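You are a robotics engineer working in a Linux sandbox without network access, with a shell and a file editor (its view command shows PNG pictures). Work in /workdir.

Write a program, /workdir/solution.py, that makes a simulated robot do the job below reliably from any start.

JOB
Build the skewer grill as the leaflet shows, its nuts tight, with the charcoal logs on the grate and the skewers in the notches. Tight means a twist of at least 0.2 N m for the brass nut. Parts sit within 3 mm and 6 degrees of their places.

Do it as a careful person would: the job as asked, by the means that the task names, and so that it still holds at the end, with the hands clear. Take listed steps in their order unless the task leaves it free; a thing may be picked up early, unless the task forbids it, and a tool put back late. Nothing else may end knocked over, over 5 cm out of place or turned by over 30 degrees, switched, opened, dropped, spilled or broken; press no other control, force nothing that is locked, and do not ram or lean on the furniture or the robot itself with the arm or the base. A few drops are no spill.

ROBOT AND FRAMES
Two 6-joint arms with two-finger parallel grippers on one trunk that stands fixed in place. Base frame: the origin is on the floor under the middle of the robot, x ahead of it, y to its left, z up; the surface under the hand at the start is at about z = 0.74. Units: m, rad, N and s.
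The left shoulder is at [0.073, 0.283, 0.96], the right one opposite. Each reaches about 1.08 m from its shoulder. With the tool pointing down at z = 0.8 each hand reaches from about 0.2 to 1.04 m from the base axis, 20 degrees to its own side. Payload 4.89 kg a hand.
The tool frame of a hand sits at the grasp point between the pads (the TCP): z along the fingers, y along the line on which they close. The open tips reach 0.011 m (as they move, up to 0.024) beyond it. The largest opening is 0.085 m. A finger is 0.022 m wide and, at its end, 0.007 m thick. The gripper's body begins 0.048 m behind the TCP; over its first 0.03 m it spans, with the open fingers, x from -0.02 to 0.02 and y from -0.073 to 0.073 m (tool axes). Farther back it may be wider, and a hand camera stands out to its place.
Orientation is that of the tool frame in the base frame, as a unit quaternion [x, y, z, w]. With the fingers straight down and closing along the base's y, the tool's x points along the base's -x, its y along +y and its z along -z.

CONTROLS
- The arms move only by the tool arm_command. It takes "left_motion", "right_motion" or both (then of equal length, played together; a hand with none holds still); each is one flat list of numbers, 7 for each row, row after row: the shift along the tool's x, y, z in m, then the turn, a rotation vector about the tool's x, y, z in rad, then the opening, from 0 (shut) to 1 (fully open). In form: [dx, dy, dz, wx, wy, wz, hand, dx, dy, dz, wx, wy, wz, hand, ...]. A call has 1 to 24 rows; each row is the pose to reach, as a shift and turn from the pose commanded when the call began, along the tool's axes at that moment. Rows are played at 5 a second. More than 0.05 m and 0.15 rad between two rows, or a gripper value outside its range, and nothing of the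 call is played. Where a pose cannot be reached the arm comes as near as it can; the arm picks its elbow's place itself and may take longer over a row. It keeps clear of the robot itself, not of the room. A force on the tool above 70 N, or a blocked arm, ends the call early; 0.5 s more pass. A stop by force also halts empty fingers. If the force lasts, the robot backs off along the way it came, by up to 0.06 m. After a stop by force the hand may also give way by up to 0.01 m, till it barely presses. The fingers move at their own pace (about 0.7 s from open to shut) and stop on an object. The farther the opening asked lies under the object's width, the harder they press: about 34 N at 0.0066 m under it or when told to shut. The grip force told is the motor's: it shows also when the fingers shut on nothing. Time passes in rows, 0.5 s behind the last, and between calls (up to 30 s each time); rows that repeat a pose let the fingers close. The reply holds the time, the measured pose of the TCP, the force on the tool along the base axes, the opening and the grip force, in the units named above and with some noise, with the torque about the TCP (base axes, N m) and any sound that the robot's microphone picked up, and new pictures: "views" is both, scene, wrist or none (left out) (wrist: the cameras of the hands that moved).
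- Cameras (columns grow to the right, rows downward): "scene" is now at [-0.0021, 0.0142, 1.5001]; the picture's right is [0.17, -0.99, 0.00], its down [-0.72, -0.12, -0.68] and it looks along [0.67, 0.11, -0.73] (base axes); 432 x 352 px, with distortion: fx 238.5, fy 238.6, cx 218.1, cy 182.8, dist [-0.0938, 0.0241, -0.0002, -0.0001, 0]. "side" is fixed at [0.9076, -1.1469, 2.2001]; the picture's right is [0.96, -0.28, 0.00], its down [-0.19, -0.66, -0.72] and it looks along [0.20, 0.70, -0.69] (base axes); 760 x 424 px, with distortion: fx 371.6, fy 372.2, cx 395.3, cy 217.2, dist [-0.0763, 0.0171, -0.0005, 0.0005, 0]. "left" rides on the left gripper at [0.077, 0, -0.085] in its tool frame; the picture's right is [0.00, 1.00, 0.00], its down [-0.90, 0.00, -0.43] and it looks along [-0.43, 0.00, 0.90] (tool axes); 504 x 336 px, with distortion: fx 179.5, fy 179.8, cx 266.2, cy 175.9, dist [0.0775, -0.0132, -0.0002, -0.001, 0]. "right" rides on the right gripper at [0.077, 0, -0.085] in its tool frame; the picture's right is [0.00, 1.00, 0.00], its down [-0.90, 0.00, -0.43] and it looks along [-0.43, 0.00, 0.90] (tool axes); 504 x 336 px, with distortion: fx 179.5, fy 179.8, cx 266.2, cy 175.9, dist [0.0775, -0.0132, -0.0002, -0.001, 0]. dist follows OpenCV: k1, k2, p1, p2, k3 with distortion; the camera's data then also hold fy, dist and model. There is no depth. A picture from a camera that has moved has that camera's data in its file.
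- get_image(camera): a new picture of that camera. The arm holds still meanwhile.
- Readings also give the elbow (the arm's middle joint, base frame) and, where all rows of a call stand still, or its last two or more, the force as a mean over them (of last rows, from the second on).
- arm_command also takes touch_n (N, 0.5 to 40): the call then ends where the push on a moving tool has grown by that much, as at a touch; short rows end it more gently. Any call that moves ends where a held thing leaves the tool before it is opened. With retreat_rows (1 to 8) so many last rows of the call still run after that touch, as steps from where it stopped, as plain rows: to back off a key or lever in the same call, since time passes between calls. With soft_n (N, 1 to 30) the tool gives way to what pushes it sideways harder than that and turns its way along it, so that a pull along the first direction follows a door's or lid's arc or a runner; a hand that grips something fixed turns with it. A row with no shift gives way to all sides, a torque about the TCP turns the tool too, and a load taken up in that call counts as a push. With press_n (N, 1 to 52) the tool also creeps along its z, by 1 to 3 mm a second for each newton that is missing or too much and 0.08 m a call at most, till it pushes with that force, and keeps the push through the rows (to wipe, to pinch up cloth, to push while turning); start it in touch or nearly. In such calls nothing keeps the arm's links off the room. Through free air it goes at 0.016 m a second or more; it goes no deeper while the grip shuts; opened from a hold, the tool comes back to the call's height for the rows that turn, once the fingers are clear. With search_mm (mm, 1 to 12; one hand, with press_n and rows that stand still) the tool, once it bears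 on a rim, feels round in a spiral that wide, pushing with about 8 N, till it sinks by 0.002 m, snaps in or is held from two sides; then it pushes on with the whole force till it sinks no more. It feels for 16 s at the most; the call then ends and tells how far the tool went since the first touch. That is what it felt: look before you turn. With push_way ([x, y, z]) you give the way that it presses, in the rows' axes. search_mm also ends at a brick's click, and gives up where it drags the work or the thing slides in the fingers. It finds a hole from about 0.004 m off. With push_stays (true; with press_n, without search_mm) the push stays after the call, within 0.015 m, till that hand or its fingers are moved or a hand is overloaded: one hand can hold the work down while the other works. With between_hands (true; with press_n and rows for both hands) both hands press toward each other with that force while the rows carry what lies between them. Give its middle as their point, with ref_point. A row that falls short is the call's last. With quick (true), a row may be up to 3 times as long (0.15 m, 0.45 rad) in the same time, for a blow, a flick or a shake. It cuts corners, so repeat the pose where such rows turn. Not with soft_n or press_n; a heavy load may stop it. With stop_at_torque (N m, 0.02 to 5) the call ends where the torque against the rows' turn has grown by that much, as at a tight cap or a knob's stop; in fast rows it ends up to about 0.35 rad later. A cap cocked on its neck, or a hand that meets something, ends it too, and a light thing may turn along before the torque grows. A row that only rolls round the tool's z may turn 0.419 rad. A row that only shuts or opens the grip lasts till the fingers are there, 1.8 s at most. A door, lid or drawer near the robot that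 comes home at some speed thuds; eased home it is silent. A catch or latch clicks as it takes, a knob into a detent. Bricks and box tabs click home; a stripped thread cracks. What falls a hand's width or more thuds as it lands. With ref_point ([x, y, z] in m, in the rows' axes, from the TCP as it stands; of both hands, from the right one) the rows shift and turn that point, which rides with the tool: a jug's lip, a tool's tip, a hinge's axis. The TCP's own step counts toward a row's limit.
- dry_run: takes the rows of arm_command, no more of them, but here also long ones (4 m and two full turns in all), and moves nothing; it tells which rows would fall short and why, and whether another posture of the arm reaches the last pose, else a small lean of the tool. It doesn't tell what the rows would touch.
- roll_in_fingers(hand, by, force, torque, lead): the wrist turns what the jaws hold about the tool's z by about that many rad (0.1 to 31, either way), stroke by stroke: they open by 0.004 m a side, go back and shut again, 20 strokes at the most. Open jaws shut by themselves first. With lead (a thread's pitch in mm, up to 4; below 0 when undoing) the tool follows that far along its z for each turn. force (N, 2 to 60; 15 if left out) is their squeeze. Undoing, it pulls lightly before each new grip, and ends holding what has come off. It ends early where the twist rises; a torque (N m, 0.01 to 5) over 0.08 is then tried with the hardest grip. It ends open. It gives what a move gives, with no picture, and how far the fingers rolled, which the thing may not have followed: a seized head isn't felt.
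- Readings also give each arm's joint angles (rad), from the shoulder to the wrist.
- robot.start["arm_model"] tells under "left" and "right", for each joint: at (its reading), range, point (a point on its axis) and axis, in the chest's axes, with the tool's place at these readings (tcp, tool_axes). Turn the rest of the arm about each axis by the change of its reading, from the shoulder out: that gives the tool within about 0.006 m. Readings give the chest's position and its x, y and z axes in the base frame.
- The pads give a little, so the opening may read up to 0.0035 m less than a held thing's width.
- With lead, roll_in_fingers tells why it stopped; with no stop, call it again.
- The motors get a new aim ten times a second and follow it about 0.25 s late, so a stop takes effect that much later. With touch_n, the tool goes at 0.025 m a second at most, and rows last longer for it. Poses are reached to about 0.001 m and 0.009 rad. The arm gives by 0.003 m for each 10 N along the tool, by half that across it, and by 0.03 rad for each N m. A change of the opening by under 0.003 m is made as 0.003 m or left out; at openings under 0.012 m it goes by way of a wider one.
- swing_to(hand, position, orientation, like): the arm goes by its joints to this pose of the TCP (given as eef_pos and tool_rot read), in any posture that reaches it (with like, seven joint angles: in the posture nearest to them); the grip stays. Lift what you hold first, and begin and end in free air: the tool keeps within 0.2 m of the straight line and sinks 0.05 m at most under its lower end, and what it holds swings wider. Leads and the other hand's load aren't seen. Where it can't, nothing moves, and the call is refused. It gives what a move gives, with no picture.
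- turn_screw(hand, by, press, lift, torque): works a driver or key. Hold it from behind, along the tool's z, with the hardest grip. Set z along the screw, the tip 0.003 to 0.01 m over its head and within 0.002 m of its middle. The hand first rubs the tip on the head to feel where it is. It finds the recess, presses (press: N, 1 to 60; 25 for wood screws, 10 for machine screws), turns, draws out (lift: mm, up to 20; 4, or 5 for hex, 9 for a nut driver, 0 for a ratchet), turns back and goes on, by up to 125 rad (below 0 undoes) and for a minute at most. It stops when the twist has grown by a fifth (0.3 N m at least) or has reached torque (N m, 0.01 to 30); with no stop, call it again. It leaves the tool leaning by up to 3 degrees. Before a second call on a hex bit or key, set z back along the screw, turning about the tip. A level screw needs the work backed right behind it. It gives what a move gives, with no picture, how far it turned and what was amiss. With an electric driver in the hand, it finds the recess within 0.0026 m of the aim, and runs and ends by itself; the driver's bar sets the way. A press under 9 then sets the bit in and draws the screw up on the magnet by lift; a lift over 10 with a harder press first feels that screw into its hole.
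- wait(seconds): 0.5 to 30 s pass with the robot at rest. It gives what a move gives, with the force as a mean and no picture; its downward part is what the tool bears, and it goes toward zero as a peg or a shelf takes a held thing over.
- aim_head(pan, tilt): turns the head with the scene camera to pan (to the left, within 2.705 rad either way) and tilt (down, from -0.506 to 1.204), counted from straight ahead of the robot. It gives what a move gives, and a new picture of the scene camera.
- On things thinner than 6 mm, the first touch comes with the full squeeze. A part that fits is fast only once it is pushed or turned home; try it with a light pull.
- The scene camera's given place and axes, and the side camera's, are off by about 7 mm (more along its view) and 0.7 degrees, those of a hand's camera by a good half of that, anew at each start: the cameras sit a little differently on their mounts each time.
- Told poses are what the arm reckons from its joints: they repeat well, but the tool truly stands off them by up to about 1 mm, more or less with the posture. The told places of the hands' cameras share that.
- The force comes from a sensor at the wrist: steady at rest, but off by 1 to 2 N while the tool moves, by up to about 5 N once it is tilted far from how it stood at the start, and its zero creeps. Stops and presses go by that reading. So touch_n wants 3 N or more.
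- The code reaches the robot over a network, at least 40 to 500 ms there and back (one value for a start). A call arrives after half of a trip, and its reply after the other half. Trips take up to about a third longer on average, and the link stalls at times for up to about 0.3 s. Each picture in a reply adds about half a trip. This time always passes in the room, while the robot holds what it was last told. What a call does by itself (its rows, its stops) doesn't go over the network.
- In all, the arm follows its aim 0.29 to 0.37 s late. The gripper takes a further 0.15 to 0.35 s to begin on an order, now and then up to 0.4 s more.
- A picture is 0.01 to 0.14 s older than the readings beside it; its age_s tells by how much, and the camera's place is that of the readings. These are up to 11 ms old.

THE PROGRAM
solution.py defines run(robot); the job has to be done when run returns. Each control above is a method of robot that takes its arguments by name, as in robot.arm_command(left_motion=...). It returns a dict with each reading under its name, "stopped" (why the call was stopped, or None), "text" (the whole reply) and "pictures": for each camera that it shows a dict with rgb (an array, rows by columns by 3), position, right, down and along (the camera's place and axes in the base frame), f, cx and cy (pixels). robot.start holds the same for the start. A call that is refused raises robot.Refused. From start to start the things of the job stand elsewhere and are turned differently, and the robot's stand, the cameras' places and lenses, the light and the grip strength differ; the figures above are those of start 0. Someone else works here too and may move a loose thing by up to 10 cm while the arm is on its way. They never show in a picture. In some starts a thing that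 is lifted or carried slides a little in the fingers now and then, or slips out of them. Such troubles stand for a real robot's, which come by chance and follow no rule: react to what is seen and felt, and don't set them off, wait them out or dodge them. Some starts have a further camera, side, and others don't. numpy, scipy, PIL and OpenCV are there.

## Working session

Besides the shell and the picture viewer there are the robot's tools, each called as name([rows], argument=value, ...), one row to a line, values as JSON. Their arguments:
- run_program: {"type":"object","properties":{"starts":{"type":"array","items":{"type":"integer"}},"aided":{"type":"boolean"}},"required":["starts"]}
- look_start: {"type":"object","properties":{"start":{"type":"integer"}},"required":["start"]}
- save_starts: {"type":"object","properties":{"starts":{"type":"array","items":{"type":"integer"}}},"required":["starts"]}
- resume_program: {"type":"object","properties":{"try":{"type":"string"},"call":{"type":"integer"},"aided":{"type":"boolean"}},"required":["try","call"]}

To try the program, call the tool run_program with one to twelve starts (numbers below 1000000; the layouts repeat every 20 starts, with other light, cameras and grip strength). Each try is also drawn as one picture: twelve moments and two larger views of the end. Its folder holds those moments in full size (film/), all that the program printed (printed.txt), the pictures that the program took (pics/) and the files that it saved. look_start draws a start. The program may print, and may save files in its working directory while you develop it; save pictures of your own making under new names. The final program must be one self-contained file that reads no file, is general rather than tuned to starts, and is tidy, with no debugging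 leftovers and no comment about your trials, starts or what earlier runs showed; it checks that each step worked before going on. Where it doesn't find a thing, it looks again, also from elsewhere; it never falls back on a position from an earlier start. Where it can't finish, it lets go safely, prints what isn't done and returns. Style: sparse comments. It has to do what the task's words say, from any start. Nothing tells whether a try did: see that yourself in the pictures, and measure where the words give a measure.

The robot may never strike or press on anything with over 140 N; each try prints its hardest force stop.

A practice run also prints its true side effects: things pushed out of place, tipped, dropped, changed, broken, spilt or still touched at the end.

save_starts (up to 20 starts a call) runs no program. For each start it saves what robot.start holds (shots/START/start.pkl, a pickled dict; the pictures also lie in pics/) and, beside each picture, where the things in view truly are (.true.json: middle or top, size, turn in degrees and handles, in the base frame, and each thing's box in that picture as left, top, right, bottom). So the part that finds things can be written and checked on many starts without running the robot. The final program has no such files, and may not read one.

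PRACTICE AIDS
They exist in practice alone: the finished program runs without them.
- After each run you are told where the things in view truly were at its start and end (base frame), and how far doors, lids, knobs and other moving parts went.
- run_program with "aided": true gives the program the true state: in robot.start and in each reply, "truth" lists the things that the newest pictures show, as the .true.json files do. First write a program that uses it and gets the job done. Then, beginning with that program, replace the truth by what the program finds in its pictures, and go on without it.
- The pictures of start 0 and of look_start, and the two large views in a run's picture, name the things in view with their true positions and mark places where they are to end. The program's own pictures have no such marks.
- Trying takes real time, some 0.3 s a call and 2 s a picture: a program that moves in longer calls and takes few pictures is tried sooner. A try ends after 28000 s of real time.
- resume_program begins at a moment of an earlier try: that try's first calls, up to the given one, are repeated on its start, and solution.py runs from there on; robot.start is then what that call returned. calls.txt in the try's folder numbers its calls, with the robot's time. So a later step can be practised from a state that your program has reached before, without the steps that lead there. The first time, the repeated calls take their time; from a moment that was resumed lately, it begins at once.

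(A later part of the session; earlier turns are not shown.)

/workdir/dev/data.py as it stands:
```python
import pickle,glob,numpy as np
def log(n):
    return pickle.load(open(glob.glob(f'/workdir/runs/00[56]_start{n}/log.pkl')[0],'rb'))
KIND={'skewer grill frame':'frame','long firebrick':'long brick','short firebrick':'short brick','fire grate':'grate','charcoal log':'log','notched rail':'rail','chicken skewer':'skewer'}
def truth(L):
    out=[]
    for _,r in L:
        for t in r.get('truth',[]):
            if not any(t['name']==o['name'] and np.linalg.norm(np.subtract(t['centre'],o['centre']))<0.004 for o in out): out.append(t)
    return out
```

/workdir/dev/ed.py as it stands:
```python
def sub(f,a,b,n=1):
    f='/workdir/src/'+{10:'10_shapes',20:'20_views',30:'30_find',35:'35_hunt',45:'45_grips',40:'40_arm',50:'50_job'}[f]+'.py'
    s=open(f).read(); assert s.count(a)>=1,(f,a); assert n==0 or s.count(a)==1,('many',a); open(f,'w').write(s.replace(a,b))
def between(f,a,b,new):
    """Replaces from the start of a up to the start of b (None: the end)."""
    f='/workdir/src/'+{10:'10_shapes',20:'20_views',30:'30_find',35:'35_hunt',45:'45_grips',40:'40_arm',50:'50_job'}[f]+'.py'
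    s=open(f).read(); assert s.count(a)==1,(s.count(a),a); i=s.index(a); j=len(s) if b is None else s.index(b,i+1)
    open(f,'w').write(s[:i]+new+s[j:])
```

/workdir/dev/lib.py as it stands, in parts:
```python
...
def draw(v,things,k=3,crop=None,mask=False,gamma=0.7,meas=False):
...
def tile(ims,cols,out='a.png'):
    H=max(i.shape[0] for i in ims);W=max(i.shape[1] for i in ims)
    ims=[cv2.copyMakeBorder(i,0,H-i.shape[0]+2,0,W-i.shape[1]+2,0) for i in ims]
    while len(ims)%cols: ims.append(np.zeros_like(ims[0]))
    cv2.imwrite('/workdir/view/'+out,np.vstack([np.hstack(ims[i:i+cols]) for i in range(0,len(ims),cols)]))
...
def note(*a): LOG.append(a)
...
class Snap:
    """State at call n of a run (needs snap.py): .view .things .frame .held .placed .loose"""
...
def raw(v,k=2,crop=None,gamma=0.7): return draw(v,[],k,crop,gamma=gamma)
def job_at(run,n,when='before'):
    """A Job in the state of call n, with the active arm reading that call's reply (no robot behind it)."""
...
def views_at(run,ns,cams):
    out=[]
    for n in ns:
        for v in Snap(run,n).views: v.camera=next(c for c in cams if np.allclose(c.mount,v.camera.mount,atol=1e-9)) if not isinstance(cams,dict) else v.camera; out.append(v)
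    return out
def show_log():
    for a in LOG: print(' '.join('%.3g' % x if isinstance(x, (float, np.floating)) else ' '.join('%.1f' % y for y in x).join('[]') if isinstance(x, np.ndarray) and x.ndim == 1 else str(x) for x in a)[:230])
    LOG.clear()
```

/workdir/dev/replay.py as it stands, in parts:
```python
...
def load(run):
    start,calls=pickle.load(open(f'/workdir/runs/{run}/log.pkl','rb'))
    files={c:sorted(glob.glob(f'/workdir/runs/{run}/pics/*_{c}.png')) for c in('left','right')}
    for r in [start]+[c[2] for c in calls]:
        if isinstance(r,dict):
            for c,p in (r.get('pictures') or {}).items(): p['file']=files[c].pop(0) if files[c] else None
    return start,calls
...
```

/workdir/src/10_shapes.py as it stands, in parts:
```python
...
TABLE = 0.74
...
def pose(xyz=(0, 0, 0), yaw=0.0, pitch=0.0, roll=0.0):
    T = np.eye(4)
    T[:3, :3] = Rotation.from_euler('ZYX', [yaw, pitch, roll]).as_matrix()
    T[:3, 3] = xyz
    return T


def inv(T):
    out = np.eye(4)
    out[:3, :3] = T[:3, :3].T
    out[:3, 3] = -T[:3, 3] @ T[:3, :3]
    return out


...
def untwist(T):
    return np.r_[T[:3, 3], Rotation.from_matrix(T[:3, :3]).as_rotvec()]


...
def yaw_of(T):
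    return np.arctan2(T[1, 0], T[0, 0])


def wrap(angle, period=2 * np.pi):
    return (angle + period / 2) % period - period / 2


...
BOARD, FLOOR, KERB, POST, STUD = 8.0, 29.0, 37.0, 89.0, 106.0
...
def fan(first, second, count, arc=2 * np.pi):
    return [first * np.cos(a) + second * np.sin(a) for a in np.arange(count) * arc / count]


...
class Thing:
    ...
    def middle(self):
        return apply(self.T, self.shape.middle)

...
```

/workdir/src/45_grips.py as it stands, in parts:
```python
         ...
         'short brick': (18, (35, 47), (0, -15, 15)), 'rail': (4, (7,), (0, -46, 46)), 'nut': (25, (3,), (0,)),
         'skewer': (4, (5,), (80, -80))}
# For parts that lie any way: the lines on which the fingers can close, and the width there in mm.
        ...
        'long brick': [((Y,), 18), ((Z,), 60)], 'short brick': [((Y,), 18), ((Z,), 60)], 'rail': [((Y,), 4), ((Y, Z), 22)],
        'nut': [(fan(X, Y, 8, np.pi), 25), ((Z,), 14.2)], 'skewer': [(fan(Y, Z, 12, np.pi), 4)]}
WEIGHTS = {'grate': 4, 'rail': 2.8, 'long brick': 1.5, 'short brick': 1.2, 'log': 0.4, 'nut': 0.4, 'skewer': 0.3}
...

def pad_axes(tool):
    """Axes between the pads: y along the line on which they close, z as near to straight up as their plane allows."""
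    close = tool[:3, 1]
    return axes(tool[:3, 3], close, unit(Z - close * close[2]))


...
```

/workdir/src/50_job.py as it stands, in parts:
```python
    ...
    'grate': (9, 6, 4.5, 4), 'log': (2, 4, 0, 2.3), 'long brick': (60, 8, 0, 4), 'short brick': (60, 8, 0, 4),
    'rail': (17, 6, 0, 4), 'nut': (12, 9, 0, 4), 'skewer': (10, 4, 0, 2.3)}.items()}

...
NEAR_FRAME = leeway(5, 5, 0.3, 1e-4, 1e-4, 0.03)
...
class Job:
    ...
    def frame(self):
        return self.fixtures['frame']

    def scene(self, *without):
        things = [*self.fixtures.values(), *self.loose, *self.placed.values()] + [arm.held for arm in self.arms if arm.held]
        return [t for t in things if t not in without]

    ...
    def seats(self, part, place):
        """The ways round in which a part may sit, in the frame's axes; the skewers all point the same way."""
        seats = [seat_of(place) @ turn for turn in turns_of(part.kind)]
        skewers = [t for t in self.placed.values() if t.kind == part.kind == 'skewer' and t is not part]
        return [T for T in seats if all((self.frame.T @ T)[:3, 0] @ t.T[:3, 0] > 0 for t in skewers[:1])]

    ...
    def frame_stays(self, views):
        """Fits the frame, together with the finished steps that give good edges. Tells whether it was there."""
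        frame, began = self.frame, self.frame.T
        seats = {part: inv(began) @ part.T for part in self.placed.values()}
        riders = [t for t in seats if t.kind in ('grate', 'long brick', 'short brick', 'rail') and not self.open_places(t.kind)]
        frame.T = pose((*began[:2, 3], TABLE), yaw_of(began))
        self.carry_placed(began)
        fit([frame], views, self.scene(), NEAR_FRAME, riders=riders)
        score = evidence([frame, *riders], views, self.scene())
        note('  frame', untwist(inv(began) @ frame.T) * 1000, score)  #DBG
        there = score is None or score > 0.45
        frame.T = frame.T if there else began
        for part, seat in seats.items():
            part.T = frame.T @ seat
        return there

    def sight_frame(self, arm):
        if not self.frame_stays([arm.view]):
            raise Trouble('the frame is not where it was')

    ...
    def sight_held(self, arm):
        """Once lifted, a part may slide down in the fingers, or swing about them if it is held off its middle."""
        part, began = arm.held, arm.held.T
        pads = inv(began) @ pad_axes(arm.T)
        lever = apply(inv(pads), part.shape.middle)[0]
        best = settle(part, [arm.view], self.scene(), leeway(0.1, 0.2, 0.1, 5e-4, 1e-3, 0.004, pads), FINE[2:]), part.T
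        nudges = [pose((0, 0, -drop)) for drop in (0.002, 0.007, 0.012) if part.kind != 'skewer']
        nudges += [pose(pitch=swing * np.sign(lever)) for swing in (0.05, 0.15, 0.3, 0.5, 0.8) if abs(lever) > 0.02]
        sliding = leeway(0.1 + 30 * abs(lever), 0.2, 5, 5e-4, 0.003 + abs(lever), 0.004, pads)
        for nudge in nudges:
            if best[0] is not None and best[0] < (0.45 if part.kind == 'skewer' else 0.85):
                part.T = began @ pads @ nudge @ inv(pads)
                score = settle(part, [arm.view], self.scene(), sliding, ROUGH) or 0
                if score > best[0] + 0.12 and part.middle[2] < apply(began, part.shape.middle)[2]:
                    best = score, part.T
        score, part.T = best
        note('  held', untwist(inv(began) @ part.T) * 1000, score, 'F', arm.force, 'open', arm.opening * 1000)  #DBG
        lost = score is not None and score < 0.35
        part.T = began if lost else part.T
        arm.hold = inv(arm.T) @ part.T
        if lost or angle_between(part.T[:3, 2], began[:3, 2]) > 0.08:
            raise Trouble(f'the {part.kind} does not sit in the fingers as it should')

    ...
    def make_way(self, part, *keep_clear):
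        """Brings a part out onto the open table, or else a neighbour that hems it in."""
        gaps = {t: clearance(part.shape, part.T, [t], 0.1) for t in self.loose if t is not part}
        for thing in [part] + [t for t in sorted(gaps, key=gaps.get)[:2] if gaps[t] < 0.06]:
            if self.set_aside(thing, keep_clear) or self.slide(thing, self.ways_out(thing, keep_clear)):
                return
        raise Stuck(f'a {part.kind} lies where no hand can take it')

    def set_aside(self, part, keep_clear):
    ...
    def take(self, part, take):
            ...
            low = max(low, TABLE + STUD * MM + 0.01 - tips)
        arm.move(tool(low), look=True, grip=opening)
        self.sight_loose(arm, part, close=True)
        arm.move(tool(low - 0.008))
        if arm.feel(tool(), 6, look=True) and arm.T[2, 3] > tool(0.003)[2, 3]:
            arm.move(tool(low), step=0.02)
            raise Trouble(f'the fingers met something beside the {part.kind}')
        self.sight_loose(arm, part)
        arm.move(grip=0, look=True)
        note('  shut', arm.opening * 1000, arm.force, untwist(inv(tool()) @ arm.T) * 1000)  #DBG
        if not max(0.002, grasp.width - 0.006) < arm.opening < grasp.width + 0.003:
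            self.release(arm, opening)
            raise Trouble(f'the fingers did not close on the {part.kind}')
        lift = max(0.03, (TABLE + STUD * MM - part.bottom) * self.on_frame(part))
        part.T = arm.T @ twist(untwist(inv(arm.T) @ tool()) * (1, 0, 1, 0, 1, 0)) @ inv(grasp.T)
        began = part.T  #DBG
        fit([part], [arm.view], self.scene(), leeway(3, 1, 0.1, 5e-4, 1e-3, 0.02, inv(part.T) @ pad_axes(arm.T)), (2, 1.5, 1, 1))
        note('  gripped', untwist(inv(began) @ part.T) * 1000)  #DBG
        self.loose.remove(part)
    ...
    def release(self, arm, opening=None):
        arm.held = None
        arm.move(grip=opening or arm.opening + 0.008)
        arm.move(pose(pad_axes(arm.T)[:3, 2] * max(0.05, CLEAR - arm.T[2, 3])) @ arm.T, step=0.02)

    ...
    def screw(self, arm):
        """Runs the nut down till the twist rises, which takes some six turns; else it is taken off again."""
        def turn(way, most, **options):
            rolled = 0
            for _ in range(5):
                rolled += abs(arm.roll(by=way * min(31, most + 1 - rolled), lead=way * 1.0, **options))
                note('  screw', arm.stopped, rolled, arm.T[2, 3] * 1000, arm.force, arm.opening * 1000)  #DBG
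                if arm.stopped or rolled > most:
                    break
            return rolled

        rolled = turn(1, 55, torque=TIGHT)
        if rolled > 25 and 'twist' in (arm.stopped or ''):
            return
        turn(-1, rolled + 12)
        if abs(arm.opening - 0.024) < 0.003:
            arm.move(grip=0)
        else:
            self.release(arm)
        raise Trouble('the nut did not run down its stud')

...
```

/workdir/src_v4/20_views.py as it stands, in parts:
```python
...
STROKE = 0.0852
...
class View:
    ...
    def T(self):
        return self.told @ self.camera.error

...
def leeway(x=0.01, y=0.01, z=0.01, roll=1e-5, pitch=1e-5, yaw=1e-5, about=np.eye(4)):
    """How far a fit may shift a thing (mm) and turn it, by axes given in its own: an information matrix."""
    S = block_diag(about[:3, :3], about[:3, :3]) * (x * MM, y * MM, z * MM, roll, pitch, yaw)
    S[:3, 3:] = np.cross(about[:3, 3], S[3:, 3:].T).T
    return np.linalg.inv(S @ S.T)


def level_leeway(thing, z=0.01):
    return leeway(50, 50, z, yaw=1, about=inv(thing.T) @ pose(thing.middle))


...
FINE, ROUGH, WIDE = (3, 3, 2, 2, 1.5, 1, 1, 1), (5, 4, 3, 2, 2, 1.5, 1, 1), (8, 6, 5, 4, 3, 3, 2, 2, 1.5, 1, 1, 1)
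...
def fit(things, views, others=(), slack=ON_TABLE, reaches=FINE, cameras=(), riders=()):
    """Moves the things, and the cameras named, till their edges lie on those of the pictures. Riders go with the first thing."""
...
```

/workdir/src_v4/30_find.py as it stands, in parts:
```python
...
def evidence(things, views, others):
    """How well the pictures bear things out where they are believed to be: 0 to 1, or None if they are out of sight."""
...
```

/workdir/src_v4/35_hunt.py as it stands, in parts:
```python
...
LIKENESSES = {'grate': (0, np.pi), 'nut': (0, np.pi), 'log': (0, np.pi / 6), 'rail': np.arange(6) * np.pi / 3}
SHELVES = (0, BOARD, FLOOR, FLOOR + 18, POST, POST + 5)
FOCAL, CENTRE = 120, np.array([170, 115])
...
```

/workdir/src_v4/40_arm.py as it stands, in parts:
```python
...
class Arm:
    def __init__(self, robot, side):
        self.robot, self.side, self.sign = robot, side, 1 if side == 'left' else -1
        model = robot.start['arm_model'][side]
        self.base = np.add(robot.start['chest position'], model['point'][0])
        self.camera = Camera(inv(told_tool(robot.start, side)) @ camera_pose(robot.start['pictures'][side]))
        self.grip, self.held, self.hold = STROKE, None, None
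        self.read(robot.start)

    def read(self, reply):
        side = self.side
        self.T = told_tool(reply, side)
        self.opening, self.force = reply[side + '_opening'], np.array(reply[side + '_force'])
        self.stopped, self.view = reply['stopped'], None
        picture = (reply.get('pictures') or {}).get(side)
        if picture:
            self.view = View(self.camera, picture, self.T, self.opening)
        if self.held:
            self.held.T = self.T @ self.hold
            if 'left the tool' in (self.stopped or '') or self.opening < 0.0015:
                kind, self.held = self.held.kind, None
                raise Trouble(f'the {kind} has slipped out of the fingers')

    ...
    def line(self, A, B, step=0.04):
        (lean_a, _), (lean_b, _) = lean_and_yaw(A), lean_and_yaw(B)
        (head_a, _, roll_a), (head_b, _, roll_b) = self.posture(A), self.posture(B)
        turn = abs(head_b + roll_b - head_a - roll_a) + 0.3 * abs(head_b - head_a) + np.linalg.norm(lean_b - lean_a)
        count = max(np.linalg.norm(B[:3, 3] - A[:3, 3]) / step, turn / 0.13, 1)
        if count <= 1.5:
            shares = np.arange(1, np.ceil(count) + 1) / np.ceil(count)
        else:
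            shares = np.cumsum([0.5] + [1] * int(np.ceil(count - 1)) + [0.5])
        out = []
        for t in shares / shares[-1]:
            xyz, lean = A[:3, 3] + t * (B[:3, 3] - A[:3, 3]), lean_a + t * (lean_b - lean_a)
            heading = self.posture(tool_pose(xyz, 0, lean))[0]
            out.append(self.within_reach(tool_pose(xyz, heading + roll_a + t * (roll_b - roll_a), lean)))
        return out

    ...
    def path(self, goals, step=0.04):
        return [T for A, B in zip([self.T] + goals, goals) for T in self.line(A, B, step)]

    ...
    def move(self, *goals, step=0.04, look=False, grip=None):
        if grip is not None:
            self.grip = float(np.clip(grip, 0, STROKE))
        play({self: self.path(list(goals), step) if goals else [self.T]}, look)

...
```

```bash
cd /workdir && export OMP_NUM_THREADS=1 OPENBLAS_NUM_THREADS=1 && python3 - <<'E'
import pickle,numpy as np
np.set_printoptions(precision=3,suppress=True)
calls=pickle.load(open('runs/018_start106/log.pkl','rb'))[1]
for n in list(range(253,262))+[303,304,305,321,322,323]:
    name,kw,r=calls[n-1]; s=kw['hand']
    known = ('t:', 'left_', 'right_', 'left joints', 'right joints', 'chest', 'head pan')
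    print(n,kw,'t',r['t'],'z',r[s+'_eef_pos'][2],'tq',r[s+'_ft_torque'],'gf',r[s+'_grip_force'],' / '.join(l for l in r['text'].split('\n') if not l.startswith(known))[:500])
print([ (n+1,round(c[2]['left_grip_force'])) for n,c in enumerate(calls) if isinstance(c[2],dict) and c[2]['left_grip_force']>5][::12])
E
cat dev/slips.py | head -30
```

```text
253 {'hand': 'left', 'by': 31, 'lead': 1.0, 'torque': 0.32} t 716.0 z 0.8647 tq [0.02, -0.04, -0.01] gf 0.1 fingers rolled: 18.326 / strokes: 7
254 {'hand': 'left', 'by': 31, 'lead': 1.0, 'torque': 0.32} t 779.4 z 0.8622 tq [-0.04, -0.08, -0.01] gf 0.0 fingers rolled: 15.708 / strokes: 6
255 {'hand': 'left', 'by': 21.966, 'lead': 1.0, 'torque': 0.32} t 864.2 z 0.8596 tq [0.01, -0.01, 0.0] gf 0.0 fingers rolled: 10.158 / strokes: 9
256 {'hand': 'left', 'by': 11.808, 'lead': 1.0, 'torque': 0.32} t 938.1 z 0.8592 tq [0.06, 0.02, -0.01] gf 0.2 fingers rolled: 8.325 / strokes: 9
257 {'hand': 'left', 'by': 3.483000000000004, 'lead': 1.0, 'torque': 0.32} t 958.6 z 0.8592 tq [-0.07, 0.02, -0.01] gf 0.1 fingers rolled: 3.491 / strokes: 3
258 {'hand': 'left', 'by': -31, 'lead': -1.0} t 1030.3 z 0.8602 tq [-0.02, 0.01, -0.01] gf 0.2 fingers rolled: -11.868 / strokes: 8
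259 {'hand': 'left', 'by': -31, 'lead': -1.0} t 1093.3 z 0.8623 tq [0.02, -0.05, -0.01] gf 0.0 fingers rolled: -12.566 / strokes: 5
260 {'hand': 'left', 'by': -31, 'lead': -1.0} t 1158.0 z 0.8643 tq [0.04, 0.05, 0.0] gf 0.0 fingers rolled: -12.566 / strokes: 5
261 {'hand': 'left', 'by': -31, 'lead': -1.0} t 1190.0 z 0.8698 tq [-0.01, -0.12, -0.01] gf 24.4 fingers rolled: -6.283 / strokes: 3 / stopped: it has come off its thread and is still held
303 {'hand': 'left', 'by': 31, 'lead': 1.0, 'torque': 0.32} t 1381.3 z 0.8646 tq [0.05, -0.07, -0.01] gf 0.1 fingers rolled: 18.326 / strokes: 7
304 {'hand': 'left', 'by': 31, 'lead': 1.0, 'torque': 0.32} t 1444.2 z 0.8633 tq [0.1, -0.08, -0.03] gf 0.1 fingers rolled: 15.708 / strokes: 6
305 {'hand': 'left', 'by': 21.966, 'lead': 1.0, 'torque': 0.32} t 1494.7 z 0.8626 tq [0.07, -0.1, 0.0] gf 0.1 fingers rolled: 7.522 / strokes: 5 / stopped: the twist at the wrist rose to the torque asked for
321 {'hand': 'right', 'by': 31, 'lead': 1.0, 'torque': 0.32} t 1596.4 z 0.8655 tq [0.05, -0.07, -0.03] gf 0.0 fingers rolled: 18.5 / strokes: 7
322 {'hand': 'right', 'by': 31, 'lead': 1.0, 'torque': 0.32} t 1659.6 z 0.8641 tq [0.04, -0.11, -0.03] gf 0.0 fingers rolled: 15.708 / strokes: 6
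323 {'hand': 'right', 'by': 21.792, 'lead': 1.0, 'torque': 0.32} t 1732.0 z 0.8638 tq [0.03, -0.07, -0.03] gf 0.0 fingers rolled: 7.994 / strokes: 8 / stopped: the twist at the wrist rose to the torque asked for
[(32, 25), (54, 24), (91, 25), (113, 25), (137, 25), (155, 24), (176, 25), (202, 25), (229, 22), (250, 25), (295, 25), (366, 25), (397, 21), (459, 21), (477, 20)]
import glob,pickle,sys,numpy as np,os,re
import replay as RP
for d in sorted(glob.glob('/workdir/runs/0*')):
    run=os.path.basename(d)
    if int(run[:3])<int(sys.argv[1]) or not os.path.exists(d+'/notes.txt'): continue
    calls=pickle.load(open(d+'/log.pkl','rb'))[1]; L=open(d+'/notes.txt').read().split('\n')
    shut=None; lifts=0
    for l in L:
        w=l.split()
        if len(w)<2: continue
        if w[1] in('choose','shift'): kind=w[2]
        if w[1]=='shut': shut=int(w[0]); lifts+=1
        m=re.match(r'\d+ +held \[(.*?)\]',l)
        slid=m and (abs(np.array(m[1].split(),float))>[1.5,1.5,1.5,40,40,40]).any()
        if 'TEXT' in l and 'left the tool' in l or slid:
            n=int(w[0]); r=calls[n-1][2]; side='left' if 'left_motion' in calls[n-1][1] else 'right'
            p0=np.array(calls[shut-1][2][side+'_eef_pos']); p=np.array(r[side+'_eef_pos'])
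            print(run,n,kind,'call+%d'%(n-shut),'t=%.1f..%.1f'%(calls[n-2][2]['t']-calls[shut-1][2]['t'],r['t']-calls[shut-1][2]['t']),'dxy %.0f dz %.0f'%(np.linalg.norm((p-p0)[:2])*1000,(p-p0)[2]*1000),m[1] if slid else 'OUT')
    print('   ',run,lifts,'lifts')
```

```bash
cd /workdir/dev && export OMP_NUM_THREADS=1 OPENBLAS_NUM_THREADS=1 && python3 - <<'E'
from lib import *
ims=[]
for n in (219,220,221,242,257,315):
    s=Snap('018_start100',n); v=s.view
    im=raw(v,3,(170,90,360,260)); cv2.putText(im,str(n),(5,20),0,0.7,(0,255,255),2); ims.append(im)
tile(ims,3)
E
```

```text
(no output)
```

View /workdir/view/a.png

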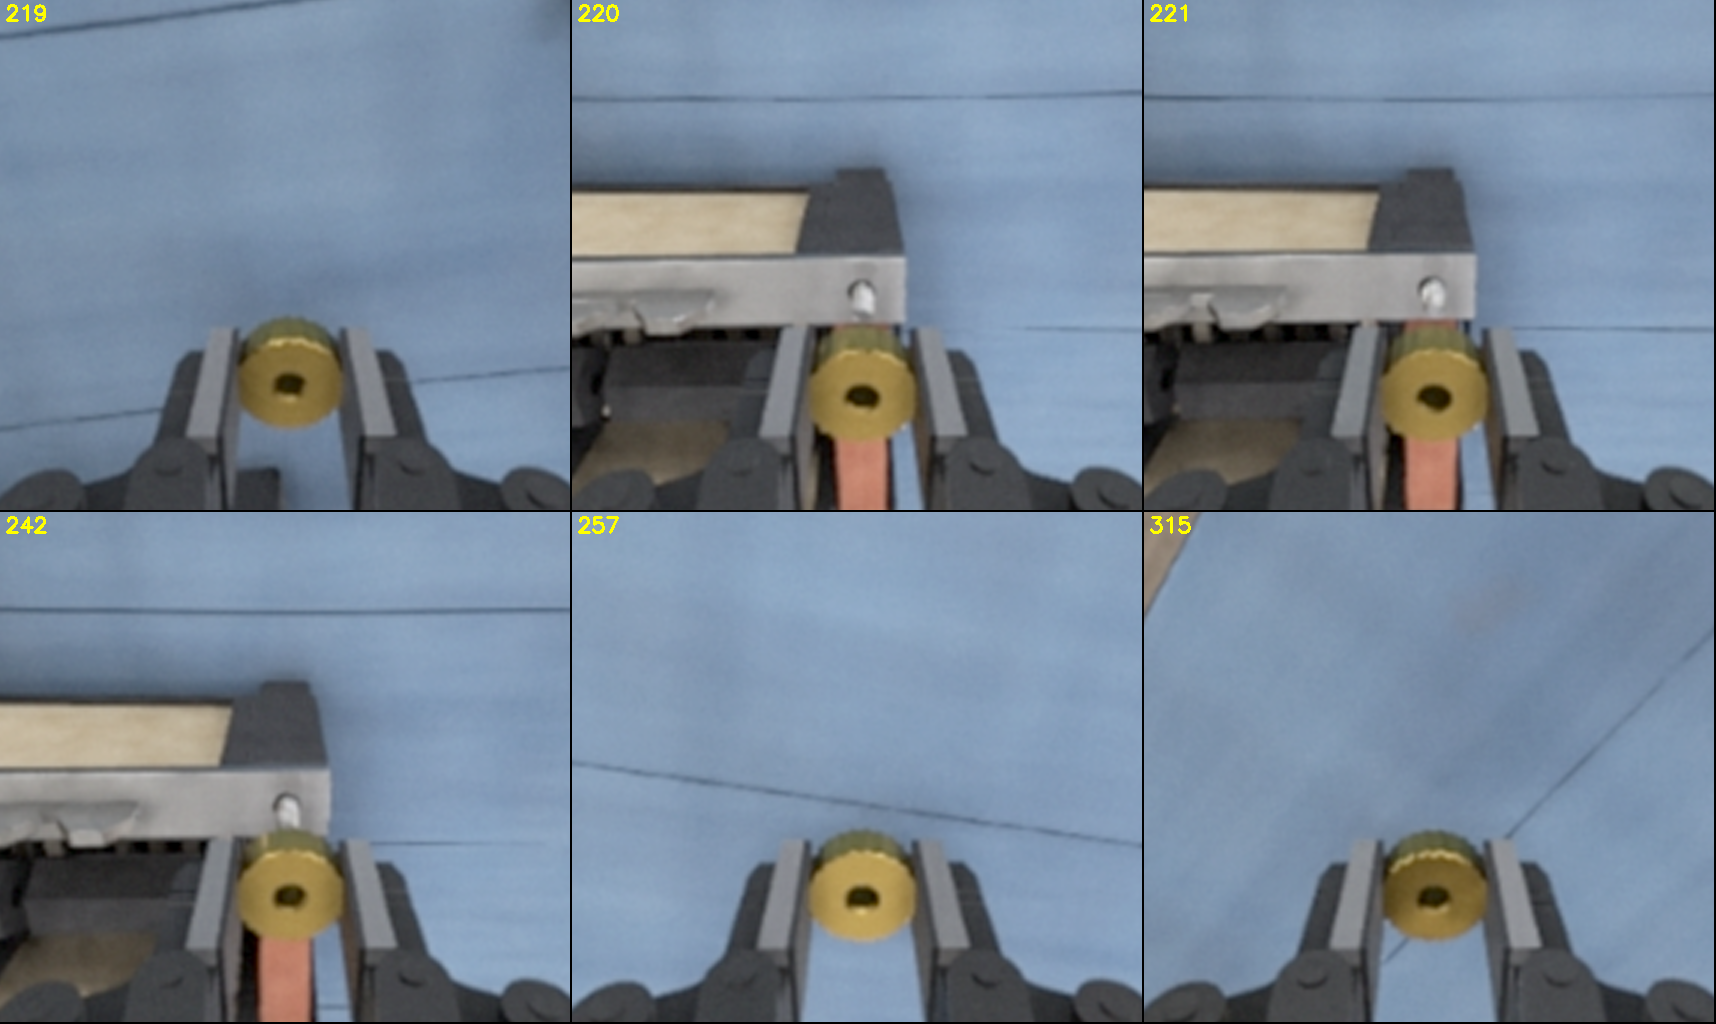

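```bash
cd /workdir/dev && python3 slips.py 18 | cut -c1-150; cd ..; python3 - <<'E'
import pickle,glob,os
for d in sorted(glob.glob('runs/0*')):
    if not os.path.exists(d+'/notes.txt') or not os.path.exists(d+'/log.pkl'): continue
    L=[l for l in open(d+'/notes.txt') if ' screw ' in l and 'twist' in l]
    if not L: continue
    calls=pickle.load(open(d+'/log.pkl','rb'))[1]
    g=sorted(max(c[2]['left_grip_force'],c[2]['right_grip_force']) for c in calls if isinstance(c[2],dict))
    print(d,'grip',round(g[int(len(g)*0.85)]),[l.split('for ')[1].split()[0] for l in L])
E
```

```text
018_start100 220 nut call+2 t=2.9..6.0 dxy 82 dz 122 -0.0 0.0 -13.9 0.0 0.0 0.0
018_start100 258 nut call+2 t=2.8..4.7 dxy 9 dz 135 OUT
018_start100 289 nut call+2 t=2.9..7.9 dxy 209 dz 101 OUT
018_start100 306 nut call+2 t=2.8..4.9 dxy 1 dz 136 OUT
018_start100 316 nut call+2 t=2.8..5.3 dxy 95 dz 135 OUT
018_start100 336 nut call+2 t=2.8..4.9 dxy 2 dz 136 OUT
    018_start100 29 lifts
018_start101 150 rail call+2 t=2.9..4.9 dxy 3 dz 135 OUT
    018_start101 11 lifts
018_start103 52 log call+2 t=2.9..7.5 dxy 385 dz 121 -0.0 -0.0 -4.2 -0.0 -0.2 -1.4
018_start103 98 long call+1 t=0.0..2.9 dxy 0 dz 30 -0.1 0.0 -6.2 -0.0 1.9 0.0
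018_start103 99 long call+2 t=2.9..5.7 dxy 118 dz 141 OUT
018_start103 183 short call+2 t=2.9..8.8 dxy 623 dz 119 -0.1 0.0 -5.1 -0.0 0.9 -0.2
018_start103 246 nut call+1 t=0.0..2.8 dxy 0 dz 30 OUT
    018_start103 22 lifts
    018_start104 20 lifts
018_start106 76 log call+2 t=2.6..6.0 dxy 269 dz 134 OUT
018_start106 149 long call+2 t=2.7..7.6 dxy 497 dz 122 0.1 -0.1 -4.9 0.0 -1.0 -1.2
018_start106 188 short call+2 t=2.7..5.6 dxy 194 dz 136 OUT
018_start106 283 nut call+2 t=2.7..5.4 dxy 197 dz 136 OUT
    018_start106 28 lifts
    018_start107 19 lifts
    018_start109 22 lifts
    018_start110 21 lifts
    019_start109 0 lifts
    019_start110 0 lifts
    020_start106 0 lifts
    020_start110 0 lifts
runs/008_start0 grip 34 ['[-0.6', '[-1.6']
runs/008_start2 grip 40 ['[-1.5', '[-0.9']
runs/009_start3 grip 35 ['[-0.6', '[1.0', '[-0.5', '[-0.9']
runs/018_start100 grip 42 ['38.1', '38.1', '37.9', '38.3']
runs/018_start103 grip 41 ['38', '38.3', '38.2', '38.4']
runs/018_start104 grip 34 ['38', '38', '38.2', '39.5']
runs/018_start106 grip 25 ['41.6', '42.2', '41.9', '54.5']
runs/018_start107 grip 38 ['38', '37.9', '38.1', '38']
runs/018_start109 grip 43 ['38', '37.7', '38.2', '37.8']
runs/018_start110 grip 45 ['37.9', '37.8', '38.3', '38']
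```

```bash
cd /workdir && python3 - <<'E'
import pickle,glob,os,numpy as np
for d in sorted(glob.glob('runs/0*')):
    if not os.path.exists(d+'/notes.txt') or not os.path.exists(d+'/log.pkl') or int(d[5:8])<8: continue
    L=open(d+'/notes.txt').read().split('\n'); calls=pickle.load(open(d+'/log.pkl','rb'))[1]
    out=[]; kind=None; other=[0,0]
    for l in L:
        w=l.split()
        if len(w)<3: continue
        if w[1] in('choose','shift'): kind=w[2]; how=w[1][0]
        if w[1]=='shut':
            n=int(w[0]); side='left' if 'left_motion' in calls[n-1][1] else 'right'
            seq=[c[2] for c in calls[n-1:n+4] if isinstance(c[2],dict)]
            lost=[k for k,r in enumerate(seq) if 'left the tool' in (r['stopped'] or '')]
            if kind=='nut': out.append('%s%s %.1f>%.1f/%.0f%s'%(how,side[0],seq[0][side+'_opening']*1000,seq[min(2,len(seq)-1)][side+'_opening']*1000,seq[0][side+'_grip_force'],' OUT%d'%lost[0] if lost else ''))
            else: other[0]+=1; other[1]+=bool(lost)
    if out or other[0]: print(d[5:],other,' | '.join(out))
E
```

```text
008_start0 [6, 0] cl 24.8>24.8/34 | cr 24.4>24.4/33 | cl 24.4>24.4/35 | cr 24.8>24.4/34
008_start2 [6, 0] cr 24.4>24.4/40 | cl 24.8>24.8/39
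008_start3 [7, 1] 
008_start5 [10, 0] 
009_start0 [11, 1] 
009_start1 [51, 0] sr 24.7>24.7/34
009_start14 [15, 1] 
009_start3 [32, 2] cl 24.7>24.7/35 | cl 24.3>24.3/35 | cl 24.7>24.7/35 | cr 24.7>24.7/34
010_start0 [17, 1] cl 24.8>24.8/34 | cl 24.8>24.8/34 | cl 24.8>24.8/34 | cr 24.4>24.4/34
010_start11 [12, 1] 
010_start14 [2, 1] 
010_start17 [18, 0] cr 24.8>24.8/30 | cr 24.4>24.4/30 | cl 24.8>24.8/30 | cr 24.4>24.4/30 | cr 24.4>24.4/30
010_start4 [12, 0] cr 24.8>24.8/26 | cl 24.4>24.4/26 | cl 24.4>24.4/26 | cl 24.8>24.8/26
010_start6 [17, 1] cl 24.8>24.8/30 | cl 24.0>24.0/30 | cl 24.4>24.4/31 | cl 24.8>24.8/31
010_start7 [19, 0] cl 24.5>24.5/40 | cl 24.5>24.5/40 | cl 24.8>24.8/40 | cl 24.5>24.5/40
010_start9 [16, 0] cl 24.9>24.9/33 | cl 24.9>24.9/33 | cr 24.4>24.4/33 | cr 24.9>24.9/32
011_start11 [15, 0] cl 24.3>24.3/22 | cl 25.0>25.0/22
011_start14 [18, 0] cl 24.9>24.9/26 | cl 24.9>24.9/26 | cl 24.9>24.0/26 | cr 24.9>24.9/26
011_start16 [22, 0] cl 24.3>24.3/41 | cl 24.7>24.7/41 | cl 24.3>0.0/41 OUT2 | cl 24.7>24.7/41 | sl 24.3>24.3/41 | cr 24.7>24.7/41
011_start2 [19, 0] cr 24.4>24.4/40 | cl 24.8>0.0/40 OUT2 | cl 24.8>0.0/40 OUT1 | cl 24.4>24.4/40 | cl 24.8>24.8/40 | cl 25.2>25.2/40 | cl 24.8>24.8/40
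011_start5 [12, 0] sl 24.8>24.8/25
011_start8 [15, 1] sl 24.8>0.0/39 OUT2
013_start8 [3, 0] 
014_start5 [1, 0] 
015_start11 [1, 0] 
016_start2 [0, 0] sl 24.8>24.8/40 | sr 24.4>24.4/40
017_start2 [0, 0] sl 24.8>24.8/40 | sl 24.4>24.4/40 | cr 24.4>24.4/40 | cl 24.4>24.4/40 | sl 24.8>0.0/40 OUT1
018_start100 [19, 0] cl 24.5>23.9/42 | cl 24.5>24.5/42 | cl 24.8>0.0/41 OUT2 | cl 23.9>23.9/42 | sl 24.8>0.0/42 OUT2 | sl 24.8>0.0/42 OUT2 | cl 24.8>0.0/42 OUT2 | sl 24.8>0.0/42 OUT2 | cl 24.5>24.5/42 | cr 24.8>24.8/42
018_start101 [11, 1] 
018_start103 [17, 1] cl 24.8>24.8/41 | cl 24.8>0.0/41 OUT1 | cl 24.8>24.8/41 | cl 24.8>24.8/40 | cr 24.8>24.8/41
018_start104 [16, 0] cr 24.8>24.8/34 | cl 24.8>24.8/33 | cl 24.8>24.8/34 | cl 24.8>24.8/34
018_start106 [21, 2] cl 23.9>23.9/25 | cl 23.9>0.0/24 OUT2 | cl 24.8>24.8/25 | cr 24.8>24.8/25 | sr 24.8>24.8/25 | cr 24.8>24.8/25 | cl 24.5>24.5/24
018_start107 [15, 0] cl 24.8>24.8/41 | cl 24.8>24.8/40 | cl 24.4>24.4/41 | cl 24.8>24.8/41
018_start109 [17, 0] cl 24.8>24.8/43 | cl 24.8>24.8/43 | cl 24.8>24.8/43 | sl 24.8>24.8/43 | cr 24.8>24.8/42
018_start110 [17, 0] cr 24.8>24.8/45 | cl 24.4>24.4/44 | cr 24.8>24.8/45 | cr 24.1>24.1/45
```

```bash
cd /workdir && cp -r src dev/src_v5 && cd dev && python3 - <<'E'
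from ed import *
# metered grip
sub(45,"'skewer': (4, (5,), (80, -80))}","'skewer': (22, (3,), (0, -28.5, 28.5))}")
sub(45,"'skewer': [(fan(Y, Z, 12, np.pi), 4)]}","'skewer': [(fan(Y, Z, 12, np.pi), 22)]}")
sub(45,'''def pad_axes(tool):''','''def squeeze(kind, width):
    """The opening to ask for. The full force could break a skewer or shoot a nut out."""
    return width - 0.005 if kind in ('nut', 'skewer') else 0


def pad_axes(tool):''')
sub(40,"self.grip, self.held, self.hold = STROKE, None, None","self.grip, self.shut, self.held, self.hold = STROKE, 0, None, None")
sub(40,"or self.opening < 0.0015:","or self.opening < self.shut + 0.0015:")
sub(50,'''        arm.move(grip=0, look=True)
        note('  shut',''','''        arm.shut = squeeze(part.kind, grasp.width)
        arm.move(grip=arm.shut, look=True)
        note('  shut',''')
sub(50,"if not max(0.002, grasp.width - 0.006) < arm.opening","if not max(arm.shut + 0.002, grasp.width - 0.006) < arm.opening")
sub(50,'''            arm.move(grip=0)
        else:
            self.release(arm)''','''            arm.move(grip=arm.shut)
        else:
            self.release(arm)''')
# nut yaw
sub(20,'''    return leeway(50, 50, z, yaw=1, about''','''    round_ = thing.kind == 'nut' and abs(thing.T[2, 2]) > 0.9
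    return leeway(50, 50, z, yaw=1e-5 if round_ else 1, about''')
sub(40,'''        turn = abs(head_b''','''        if abs(roll_b) > 3:
            roll_b = roll_a + wrap(roll_b - roll_a)
        turn = abs(head_b''')
# held
sub(50,"if score > best[0] + 0.12 and part.middle[2]","if score > max(best[0] + 0.12, 0.5) and part.middle[2]")
sub(50,"for drop in (0.002, 0.007, 0.012) if part.kind != 'skewer']","for drop in (0.002, 0.007, 0.012)]")
# neighbours
sub(50,'''        for thing in [part] + [t for t in sorted(gaps, key=gaps.get)[:2] if gaps[t] < 0.06]:
            if self.set_aside(thing, keep_clear) or''','''        round_it = Thing('board', pose((*part.middle[:2], TABLE)))
        for thing in [part] + [t for t in sorted(gaps, key=gaps.get)[:2] if gaps[t] < 0.06]:
            if self.set_aside(thing, keep_clear + (round_it,) * (thing is not part)) or''')
sub(35,"POST, POST + 5)","POST, POST + 2, POST + 5)")
sub(50,"'skewer': (10, 4, 0, 2.3)","'skewer': (10, 4, 0, 2.8)")
E
cd ..; python3 - <<'E'
import glob,re,numpy as np
for d in sorted(glob.glob('runs/018*')):
    s=[float(l.split()[-1]) for l in open(d+'/notes.txt') if re.match(r'\d+ +frame \[',l) and not l.strip().endswith('None')]
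    print(d,len(s),np.percentile(s,[0,2,10,25,50,90]).round(2))
E
grep -n "frame \[" runs/018_start107/notes.txt | awk -F: '{print $2}' | awk '$1>=225 && $1<=300'; cat dev/replay.py
```

```text
runs/018_start100 64 [0.69 0.72 0.75 0.8  0.83 0.9 ]
runs/018_start101 10 [0.22 0.32 0.73 0.82 0.83 0.84]
runs/018_start103 49 [0.72 0.74 0.76 0.8  0.82 0.88]
runs/018_start104 48 [0.53 0.54 0.69 0.74 0.78 0.83]
runs/018_start106 64 [0.69 0.72 0.75 0.78 0.81 0.87]
runs/018_start107 109 [0.51 0.59 0.72 0.77 0.78 0.85]
runs/018_start109 53 [0.69 0.7  0.76 0.79 0.83 0.89]
runs/018_start110 52 [0.72 0.74 0.76 0.77 0.8  0.86]
230   frame [-0.2 -0.3 -0.5 -0.0 -0.0 2.6] 0.897
231   frame [-0.3 0.1 -0.0 0.0 -0.0 0.5] 0.851
247   frame [2.8 -5.2 0.9 -0.0 0.0 -0.0] 0.554
250   frame [-0.6 -1.2 -0.9 -0.0 -0.0 8.5] 0.652
260   frame [-0.4 -0.0 -0.1 0.0 0.0 0.3] 0.639
270   frame [0.5 0.1 0.6 0.0 -0.0 0.4] 0.621
273   frame [-0.3 0.2 -0.4 -0.0 0.0 -0.8] 0.64
281   frame [-0.3 -0.6 0.2 0.0 0.0 -0.2] 0.583
282   frame [-0.2 0.5 -0.0 -0.0 -0.0 -1.8] 0.514
289   frame [0.4 -0.1 -0.5 -0.0 0.0 2.4] 0.657
296   frame [4.9 -0.7 0.0 0.0 0.0 0.3] 0.707
297   frame [1.9 0.4 0.4 0.0 -0.0 1.2] 0.88
"""replay(run, stop) -> module globals and the Job as it stood when call `stop` (1-based) had just returned + processed up to the next call."""
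import pickle,glob,json,cv2,sys,os,numpy as np
class Done(BaseException): pass
def load(run):
    start,calls=pickle.load(open(f'/workdir/runs/{run}/log.pkl','rb'))
    files={c:sorted(glob.glob(f'/workdir/runs/{run}/pics/*_{c}.png')) for c in('left','right')}
    for r in [start]+[c[2] for c in calls]:
        if isinstance(r,dict):
            for c,p in (r.get('pictures') or {}).items(): p['file']=files[c].pop(0) if files[c] else None
    return start,calls
def filled(r):
    r=dict(r); r['pictures']={c:dict(p,rgb=cv2.imread(p['file'])[:,:,::-1].copy()) for c,p in (r.get('pictures') or {}).items()}
    return r
class Fake:
    class Refused(Exception): pass
    def __init__(s,run,stop):
        start,s.calls=load(run); s.start=filled(start); s.i=0; s.stop=stop
    def __getattr__(s,name):
        def call(**kw):
            if s.i>=min(s.stop,len(s.calls)): raise Done
            n,k,r=s.calls[s.i]; s.i+=1
            assert n==name,(s.i,n,name)
            if isinstance(r,str): raise s.Refused(r)
            return filled(r)
        return call
def replay(run,stop=10**6,src=None,hook=None):
    G={'REPLAY':1,'__name__':'sol'}; exec(open(src or f'/workdir/runs/{run}/solution.py').read(),G)
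    jobs=[]; init=G['Job'].__init__
    def i2(s,*a): jobs.append(s); init(s,*a)
    G['Job'].__init__=i2
    if hook: hook(G)
    d=os.getcwd(); os.chdir('/tmp')
    try: G['run'](Fake(run,stop))
    except Done: pass
    os.chdir(d)
    return G,jobs[0]
```

```bash
cd /workdir/dev && export OMP_NUM_THREADS=1 OPENBLAS_NUM_THREADS=1 && python3 - <<'E'
from ed import *
between(50,"        frame.T = pose((*began[:2, 3], TABLE), yaw_of(began))","    def sight_frame",'''
        def put_at(T):
            frame.T = T
            for part, seat in seats.items():
                part.T = T @ seat

        def fit_from(shift, reaches):
            put_at(pose((*began[:2, 3], TABLE), yaw_of(began)) @ pose(shift))
            fit([frame], views, self.scene(), NEAR_FRAME, reaches, riders=riders)
            put_at(frame.T)
            return evidence([frame, *riders], views, self.scene()), frame.T

        score, found = fit_from((0, 0, 0), FINE)
        for way, far in itertools.product(fan(X, Y, 8), (0.006, 0.014)):
            if score is not None and score < 0.68:
                other = fit_from(way * far, ROUGH)
                if (other[0] or 0) > score + 0.05:
                    score, found = other
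        note('  frame', untwist(inv(began) @ found) * 1000, score)  #DBG
        there = score is None or score > 0.45
        put_at(found if there else began)
        return there

''')
E
grep "frame \[" ../runs/018_start104/notes.txt | awk '$NF<0.7' ; cat > y1.py <<'E'
from lib import *
def test(run,ns):
    j=job_at(run,ns[-1]); cams=[a.camera for a in j.arms]
    views=views_at(run,ns,cams); t=time.time(); j.frame_stays(views)
    print(run,ns,j.frame.T[:2,3]*1000,np.degrees(yaw_of(j.frame.T)).round(1),'%.1fs'%(time.time()-t),end=' '); show_log()
for ns in ([245,246,247],[248,249,250],[258,259,260],[281],[282],[287,288,289],[296],[297]): test('018_start107',ns)
for l in open('/workdir/runs/018_start104/notes.txt'):
    w=l.split()
    if w[1]=='frame' and w[-1]!='None' and float(w[-1])<0.7: test('018_start104',[int(w[0])])
E
python3 y1.py
```

```text
15 camera left [-2.6 1.0 -1.6 -3.2 -1.5 11.2] frame [668.0 -64.8]
23 camera right [-3.7 -0.0 -3.5 -0.0 -3.4 -1.5] frame [669.2 -64.2]
139   frame [0.4 0.1 -0.1 0.0 -0.0 -0.2] 0.696
202   frame [-0.1 0.3 0.2 -0.0 0.0 4.2] 0.646
203   frame [-0.1 0.2 0.0 -0.0 -0.0 -1.4] 0.679
269   frame [0.1 0.8 -0.8 -0.0 -0.0 -2.6] 0.545
270   frame [0.0 -0.3 0.1 0.0 0.0 1.8] 0.595
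273   frame [0.6 -0.3 -0.0 0.0 -0.0 -0.3] 0.528
018_start107 [245, 246, 247] [670.51  52.57] 90.0 0.9s   frame [9.1 -6.3 0.3 0.0 -0.0 9.2] 0.828
018_start107 [248, 249, 250] [670.58  52.43] 90.0 1.2s   frame [6.1 -1.1 -0.8 0.0 -0.0 8.2] 0.823
018_start107 [258, 259, 260] [670.58  52.14] 90.0 1.2s   frame [6.4 0.0 0.0 0.0 0.0 0.1] 0.799
018_start107 [281] [670.97  52.45] 90.0 0.3s   frame [6.9 -0.6 0.1 0.0 0.0 0.0] 0.727
018_start107 [282] [670.54  52.58] 89.9 0.2s   frame [7.3 0.5 -0.0 0.0 -0.0 -2.1] 0.74
018_start107 [287, 288, 289] [670.6   52.45] 90.0 1.2s   frame [7.4 -0.1 -0.4 -0.0 0.0 2.1] 0.822
018_start107 [296] [671.31  50.78] 90.0 0.2s   frame [5.3 -0.7 0.0 0.0 0.0 -0.0] 0.754
018_start107 [297] [671.01  52.21] 90.1 0.2s   frame [1.9 0.4 0.4 0.0 -0.0 1.2] 0.881
018_start104 [139] [668.5  -63.53] 92.6 0.1s   frame [0.4 0.1 -0.1 0.0 -0.0 -0.2] 0.697
018_start104 [202] [668.86 -64.25] 92.6 1.4s   frame [-0.1 0.3 0.2 -0.0 0.0 4.2] 0.641
018_start104 [203] [668.63 -64.38] 92.5 1.3s   frame [-0.1 0.2 0.0 -0.0 -0.0 -1.4] 0.678
018_start104 [269] [666.97 -65.53] 92.6 1.2s   frame [-0.8 1.6 -0.5 -0.0 -0.0 2.8] 0.603
018_start104 [270] [667.99 -64.58] 92.4 1.1s   frame [0.0 -0.3 0.1 0.0 0.0 1.9] 0.595
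018_start104 [273] [668.28 -64.01] 92.4 1.1s   frame [0.6 -0.3 -0.0 0.0 -0.0 -0.3] 0.527
```

```bash
cd /workdir/dev && export OMP_NUM_THREADS=1 OPENBLAS_NUM_THREADS=1 && python3 - <<'E'
from ed import *
sub(50,"if (other[0] or 0) > score + 0.05:","if (other[0] or 0) > score + 0.1:")
E
python3 - <<'E'
from lib import *
ims=[]
for n in (269,273):
    s=Snap('018_start104',n,'after'); ims.append(draw(s.view,s.things,2))
tile(ims,2)
E
awk '$1>=262 && $1<=280' ../runs/018_start104/notes.txt | cut -c1-150; grep -n "nut" ../runs/011_start11/notes.txt | cut -c1-170 | head; tail -12 ../runs/011_start11/notes.txt | cut -c1-170
```

```text
263   part [0.1 0.9 -0.0 0.0 -0.0 -25.1] 0.896
264   part [0.0 0.0 0.0 0.0 0.0 0.0] None
266   part [0.0 0.0 0.0 0.0 0.0 0.0] None
267   shut 24.8 [0.6 0.0 0.9] [0.4 -0.3 0.2 -3.5 4.4 -0.3]
267   gripped [0.0 0.0 0.0 0.0 0.0 0.0]
268   held [-0.0 0.1 0.0 0.1 -0.0 0.0] 1 F [1.0 0.2 -0.5] open 24.8
269   held [-0.0 0.0 0.0 0.0 -0.0 0.0] 0.929 F [0.6 -0.5 0.1] open 24.8
269   frame [0.1 0.8 -0.8 -0.0 -0.0 -2.6] 0.545
270   held [0.0 0.0 0.0 0.0 -0.0 -0.0] 0.857 F [1.3 -0.3 0.6] open 24.8
270   frame [0.0 -0.3 0.1 0.0 0.0 1.8] 0.595
271   off [0.4 0.1 15.0 -1.8 -5.0 0.0] (0, 0, 0)
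272   in row 4 (left hand): TOUCH [-0.2 0.3 10.5 -0.4 -6.4 0.0] [0.1 -0.1 1.0]
273   held [0.0 0.0 0.0 0.0 -0.0 -0.0] 0.75 F [0.8 0.0 -0.1] open 24.4
273   frame [0.6 -0.3 -0.0 0.0 -0.0 -0.3] 0.528
275   off [-0.1 -0.4 15.0 -0.2 2.0 0.0] (0, 0, 0)
276   in row 5 (left hand): TOUCH [0.0 1.1 6.0 4.1 3.4 0.0] [-1.2 -2.5 1.9]
277   screw None 16.1 865 [1.0 0.2 0.0] 37.4
278   screw None 31.8 862 [0.8 0.4 0.6] 37.4
279   screw the twist at the wrist rose to the torque asked for 39.5 859 [0.5 -0.1 -0.1] 37.4
14:10     confirmed [('nut', 895, 13, 747, 0.92), ('nut', 598, -267, 747, 0.91), ('nut', 616, 260, 747, 0.92), ('nut', 631, -209, 747, 0.91)]
48:50     stays nut [-0.1 -0.4 0.0 -0.0 -0.0 441.3] 0.903
93:90     stays nut [0.6 0.2 0.0 -0.0 0.0 177.0] 0.896
152:149     stays nut [-0.3 0.3 0.0 -0.0 0.0 -512.2] 0.924
189:176     stays nut [-0.1 -0.3 0.0 -0.0 0.0 46.2] 0.903
225:202     stays nut [0.4 0.8 0.0 -0.0 -0.0 307.0] 0.896
245:221     stays nut [-0.3 -0.7 0.0 -0.0 -0.0 469.4] 0.91
251:221 choose nut [615.6 259.6] (135.2, 58.0) 0.0265 left lean 0 gcost 0 open 55 roll 0
258:228 DROP nut [615.5 260.5 794.0] 1 10
260:233     hunt nut [643.2 236.5 747.1] up [-0.0 -0.0 100.0] yaw 96.5 1.76 1 0.594
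282   held [0.0 -1.7 -2.8 -2.9 0.3 0.5] 0.86 F [-0.5 0.0 -0.4] open 60.2
285   laid [-0.4 -1.1 -1.1 0.6 3.3 -0.3]
290   frame [0.6 -0.4 -0.3 0.0 -0.0 -2.2] 0.863
290     hunt log [573.7 -9.8 753.9] up [0.0 -0.0 100.0] yaw -90.9 1.84 0.977 0.693
290     hunt log [573.7 -9.8 753.9] up [0.0 -0.0 100.0] yaw -90.9 1.84 0.977 0.693
290     hunt log [573.7 -9.8 753.9] up [-0.0 0.0 100.0] yaw 89 1.84 0.977 0.693
290     stays nut [0.3 0.1 -0.1 -2.6 9.8 -0.0] None
290     stays log [0.8 0.4 0.0 0.0 -0.0 0.4] 0.912
290     stays log [-0.0 -0.0 -0.0 -0.0 -0.0 -0.0] 0.977
290   sits log (-70.5, 0) [-1.7 -0.1 -0.0 -0.4 0.0 4.8] 0.823
290   sits rail (0, 58.0) [-0.7 -0.5 0.4 -0.1 -1.5 -1.0] 0.851
290   sits rail (0, -58.0) [-0.5 0.5 0.1 0.4 -0.6 -4.7] 0.894
```

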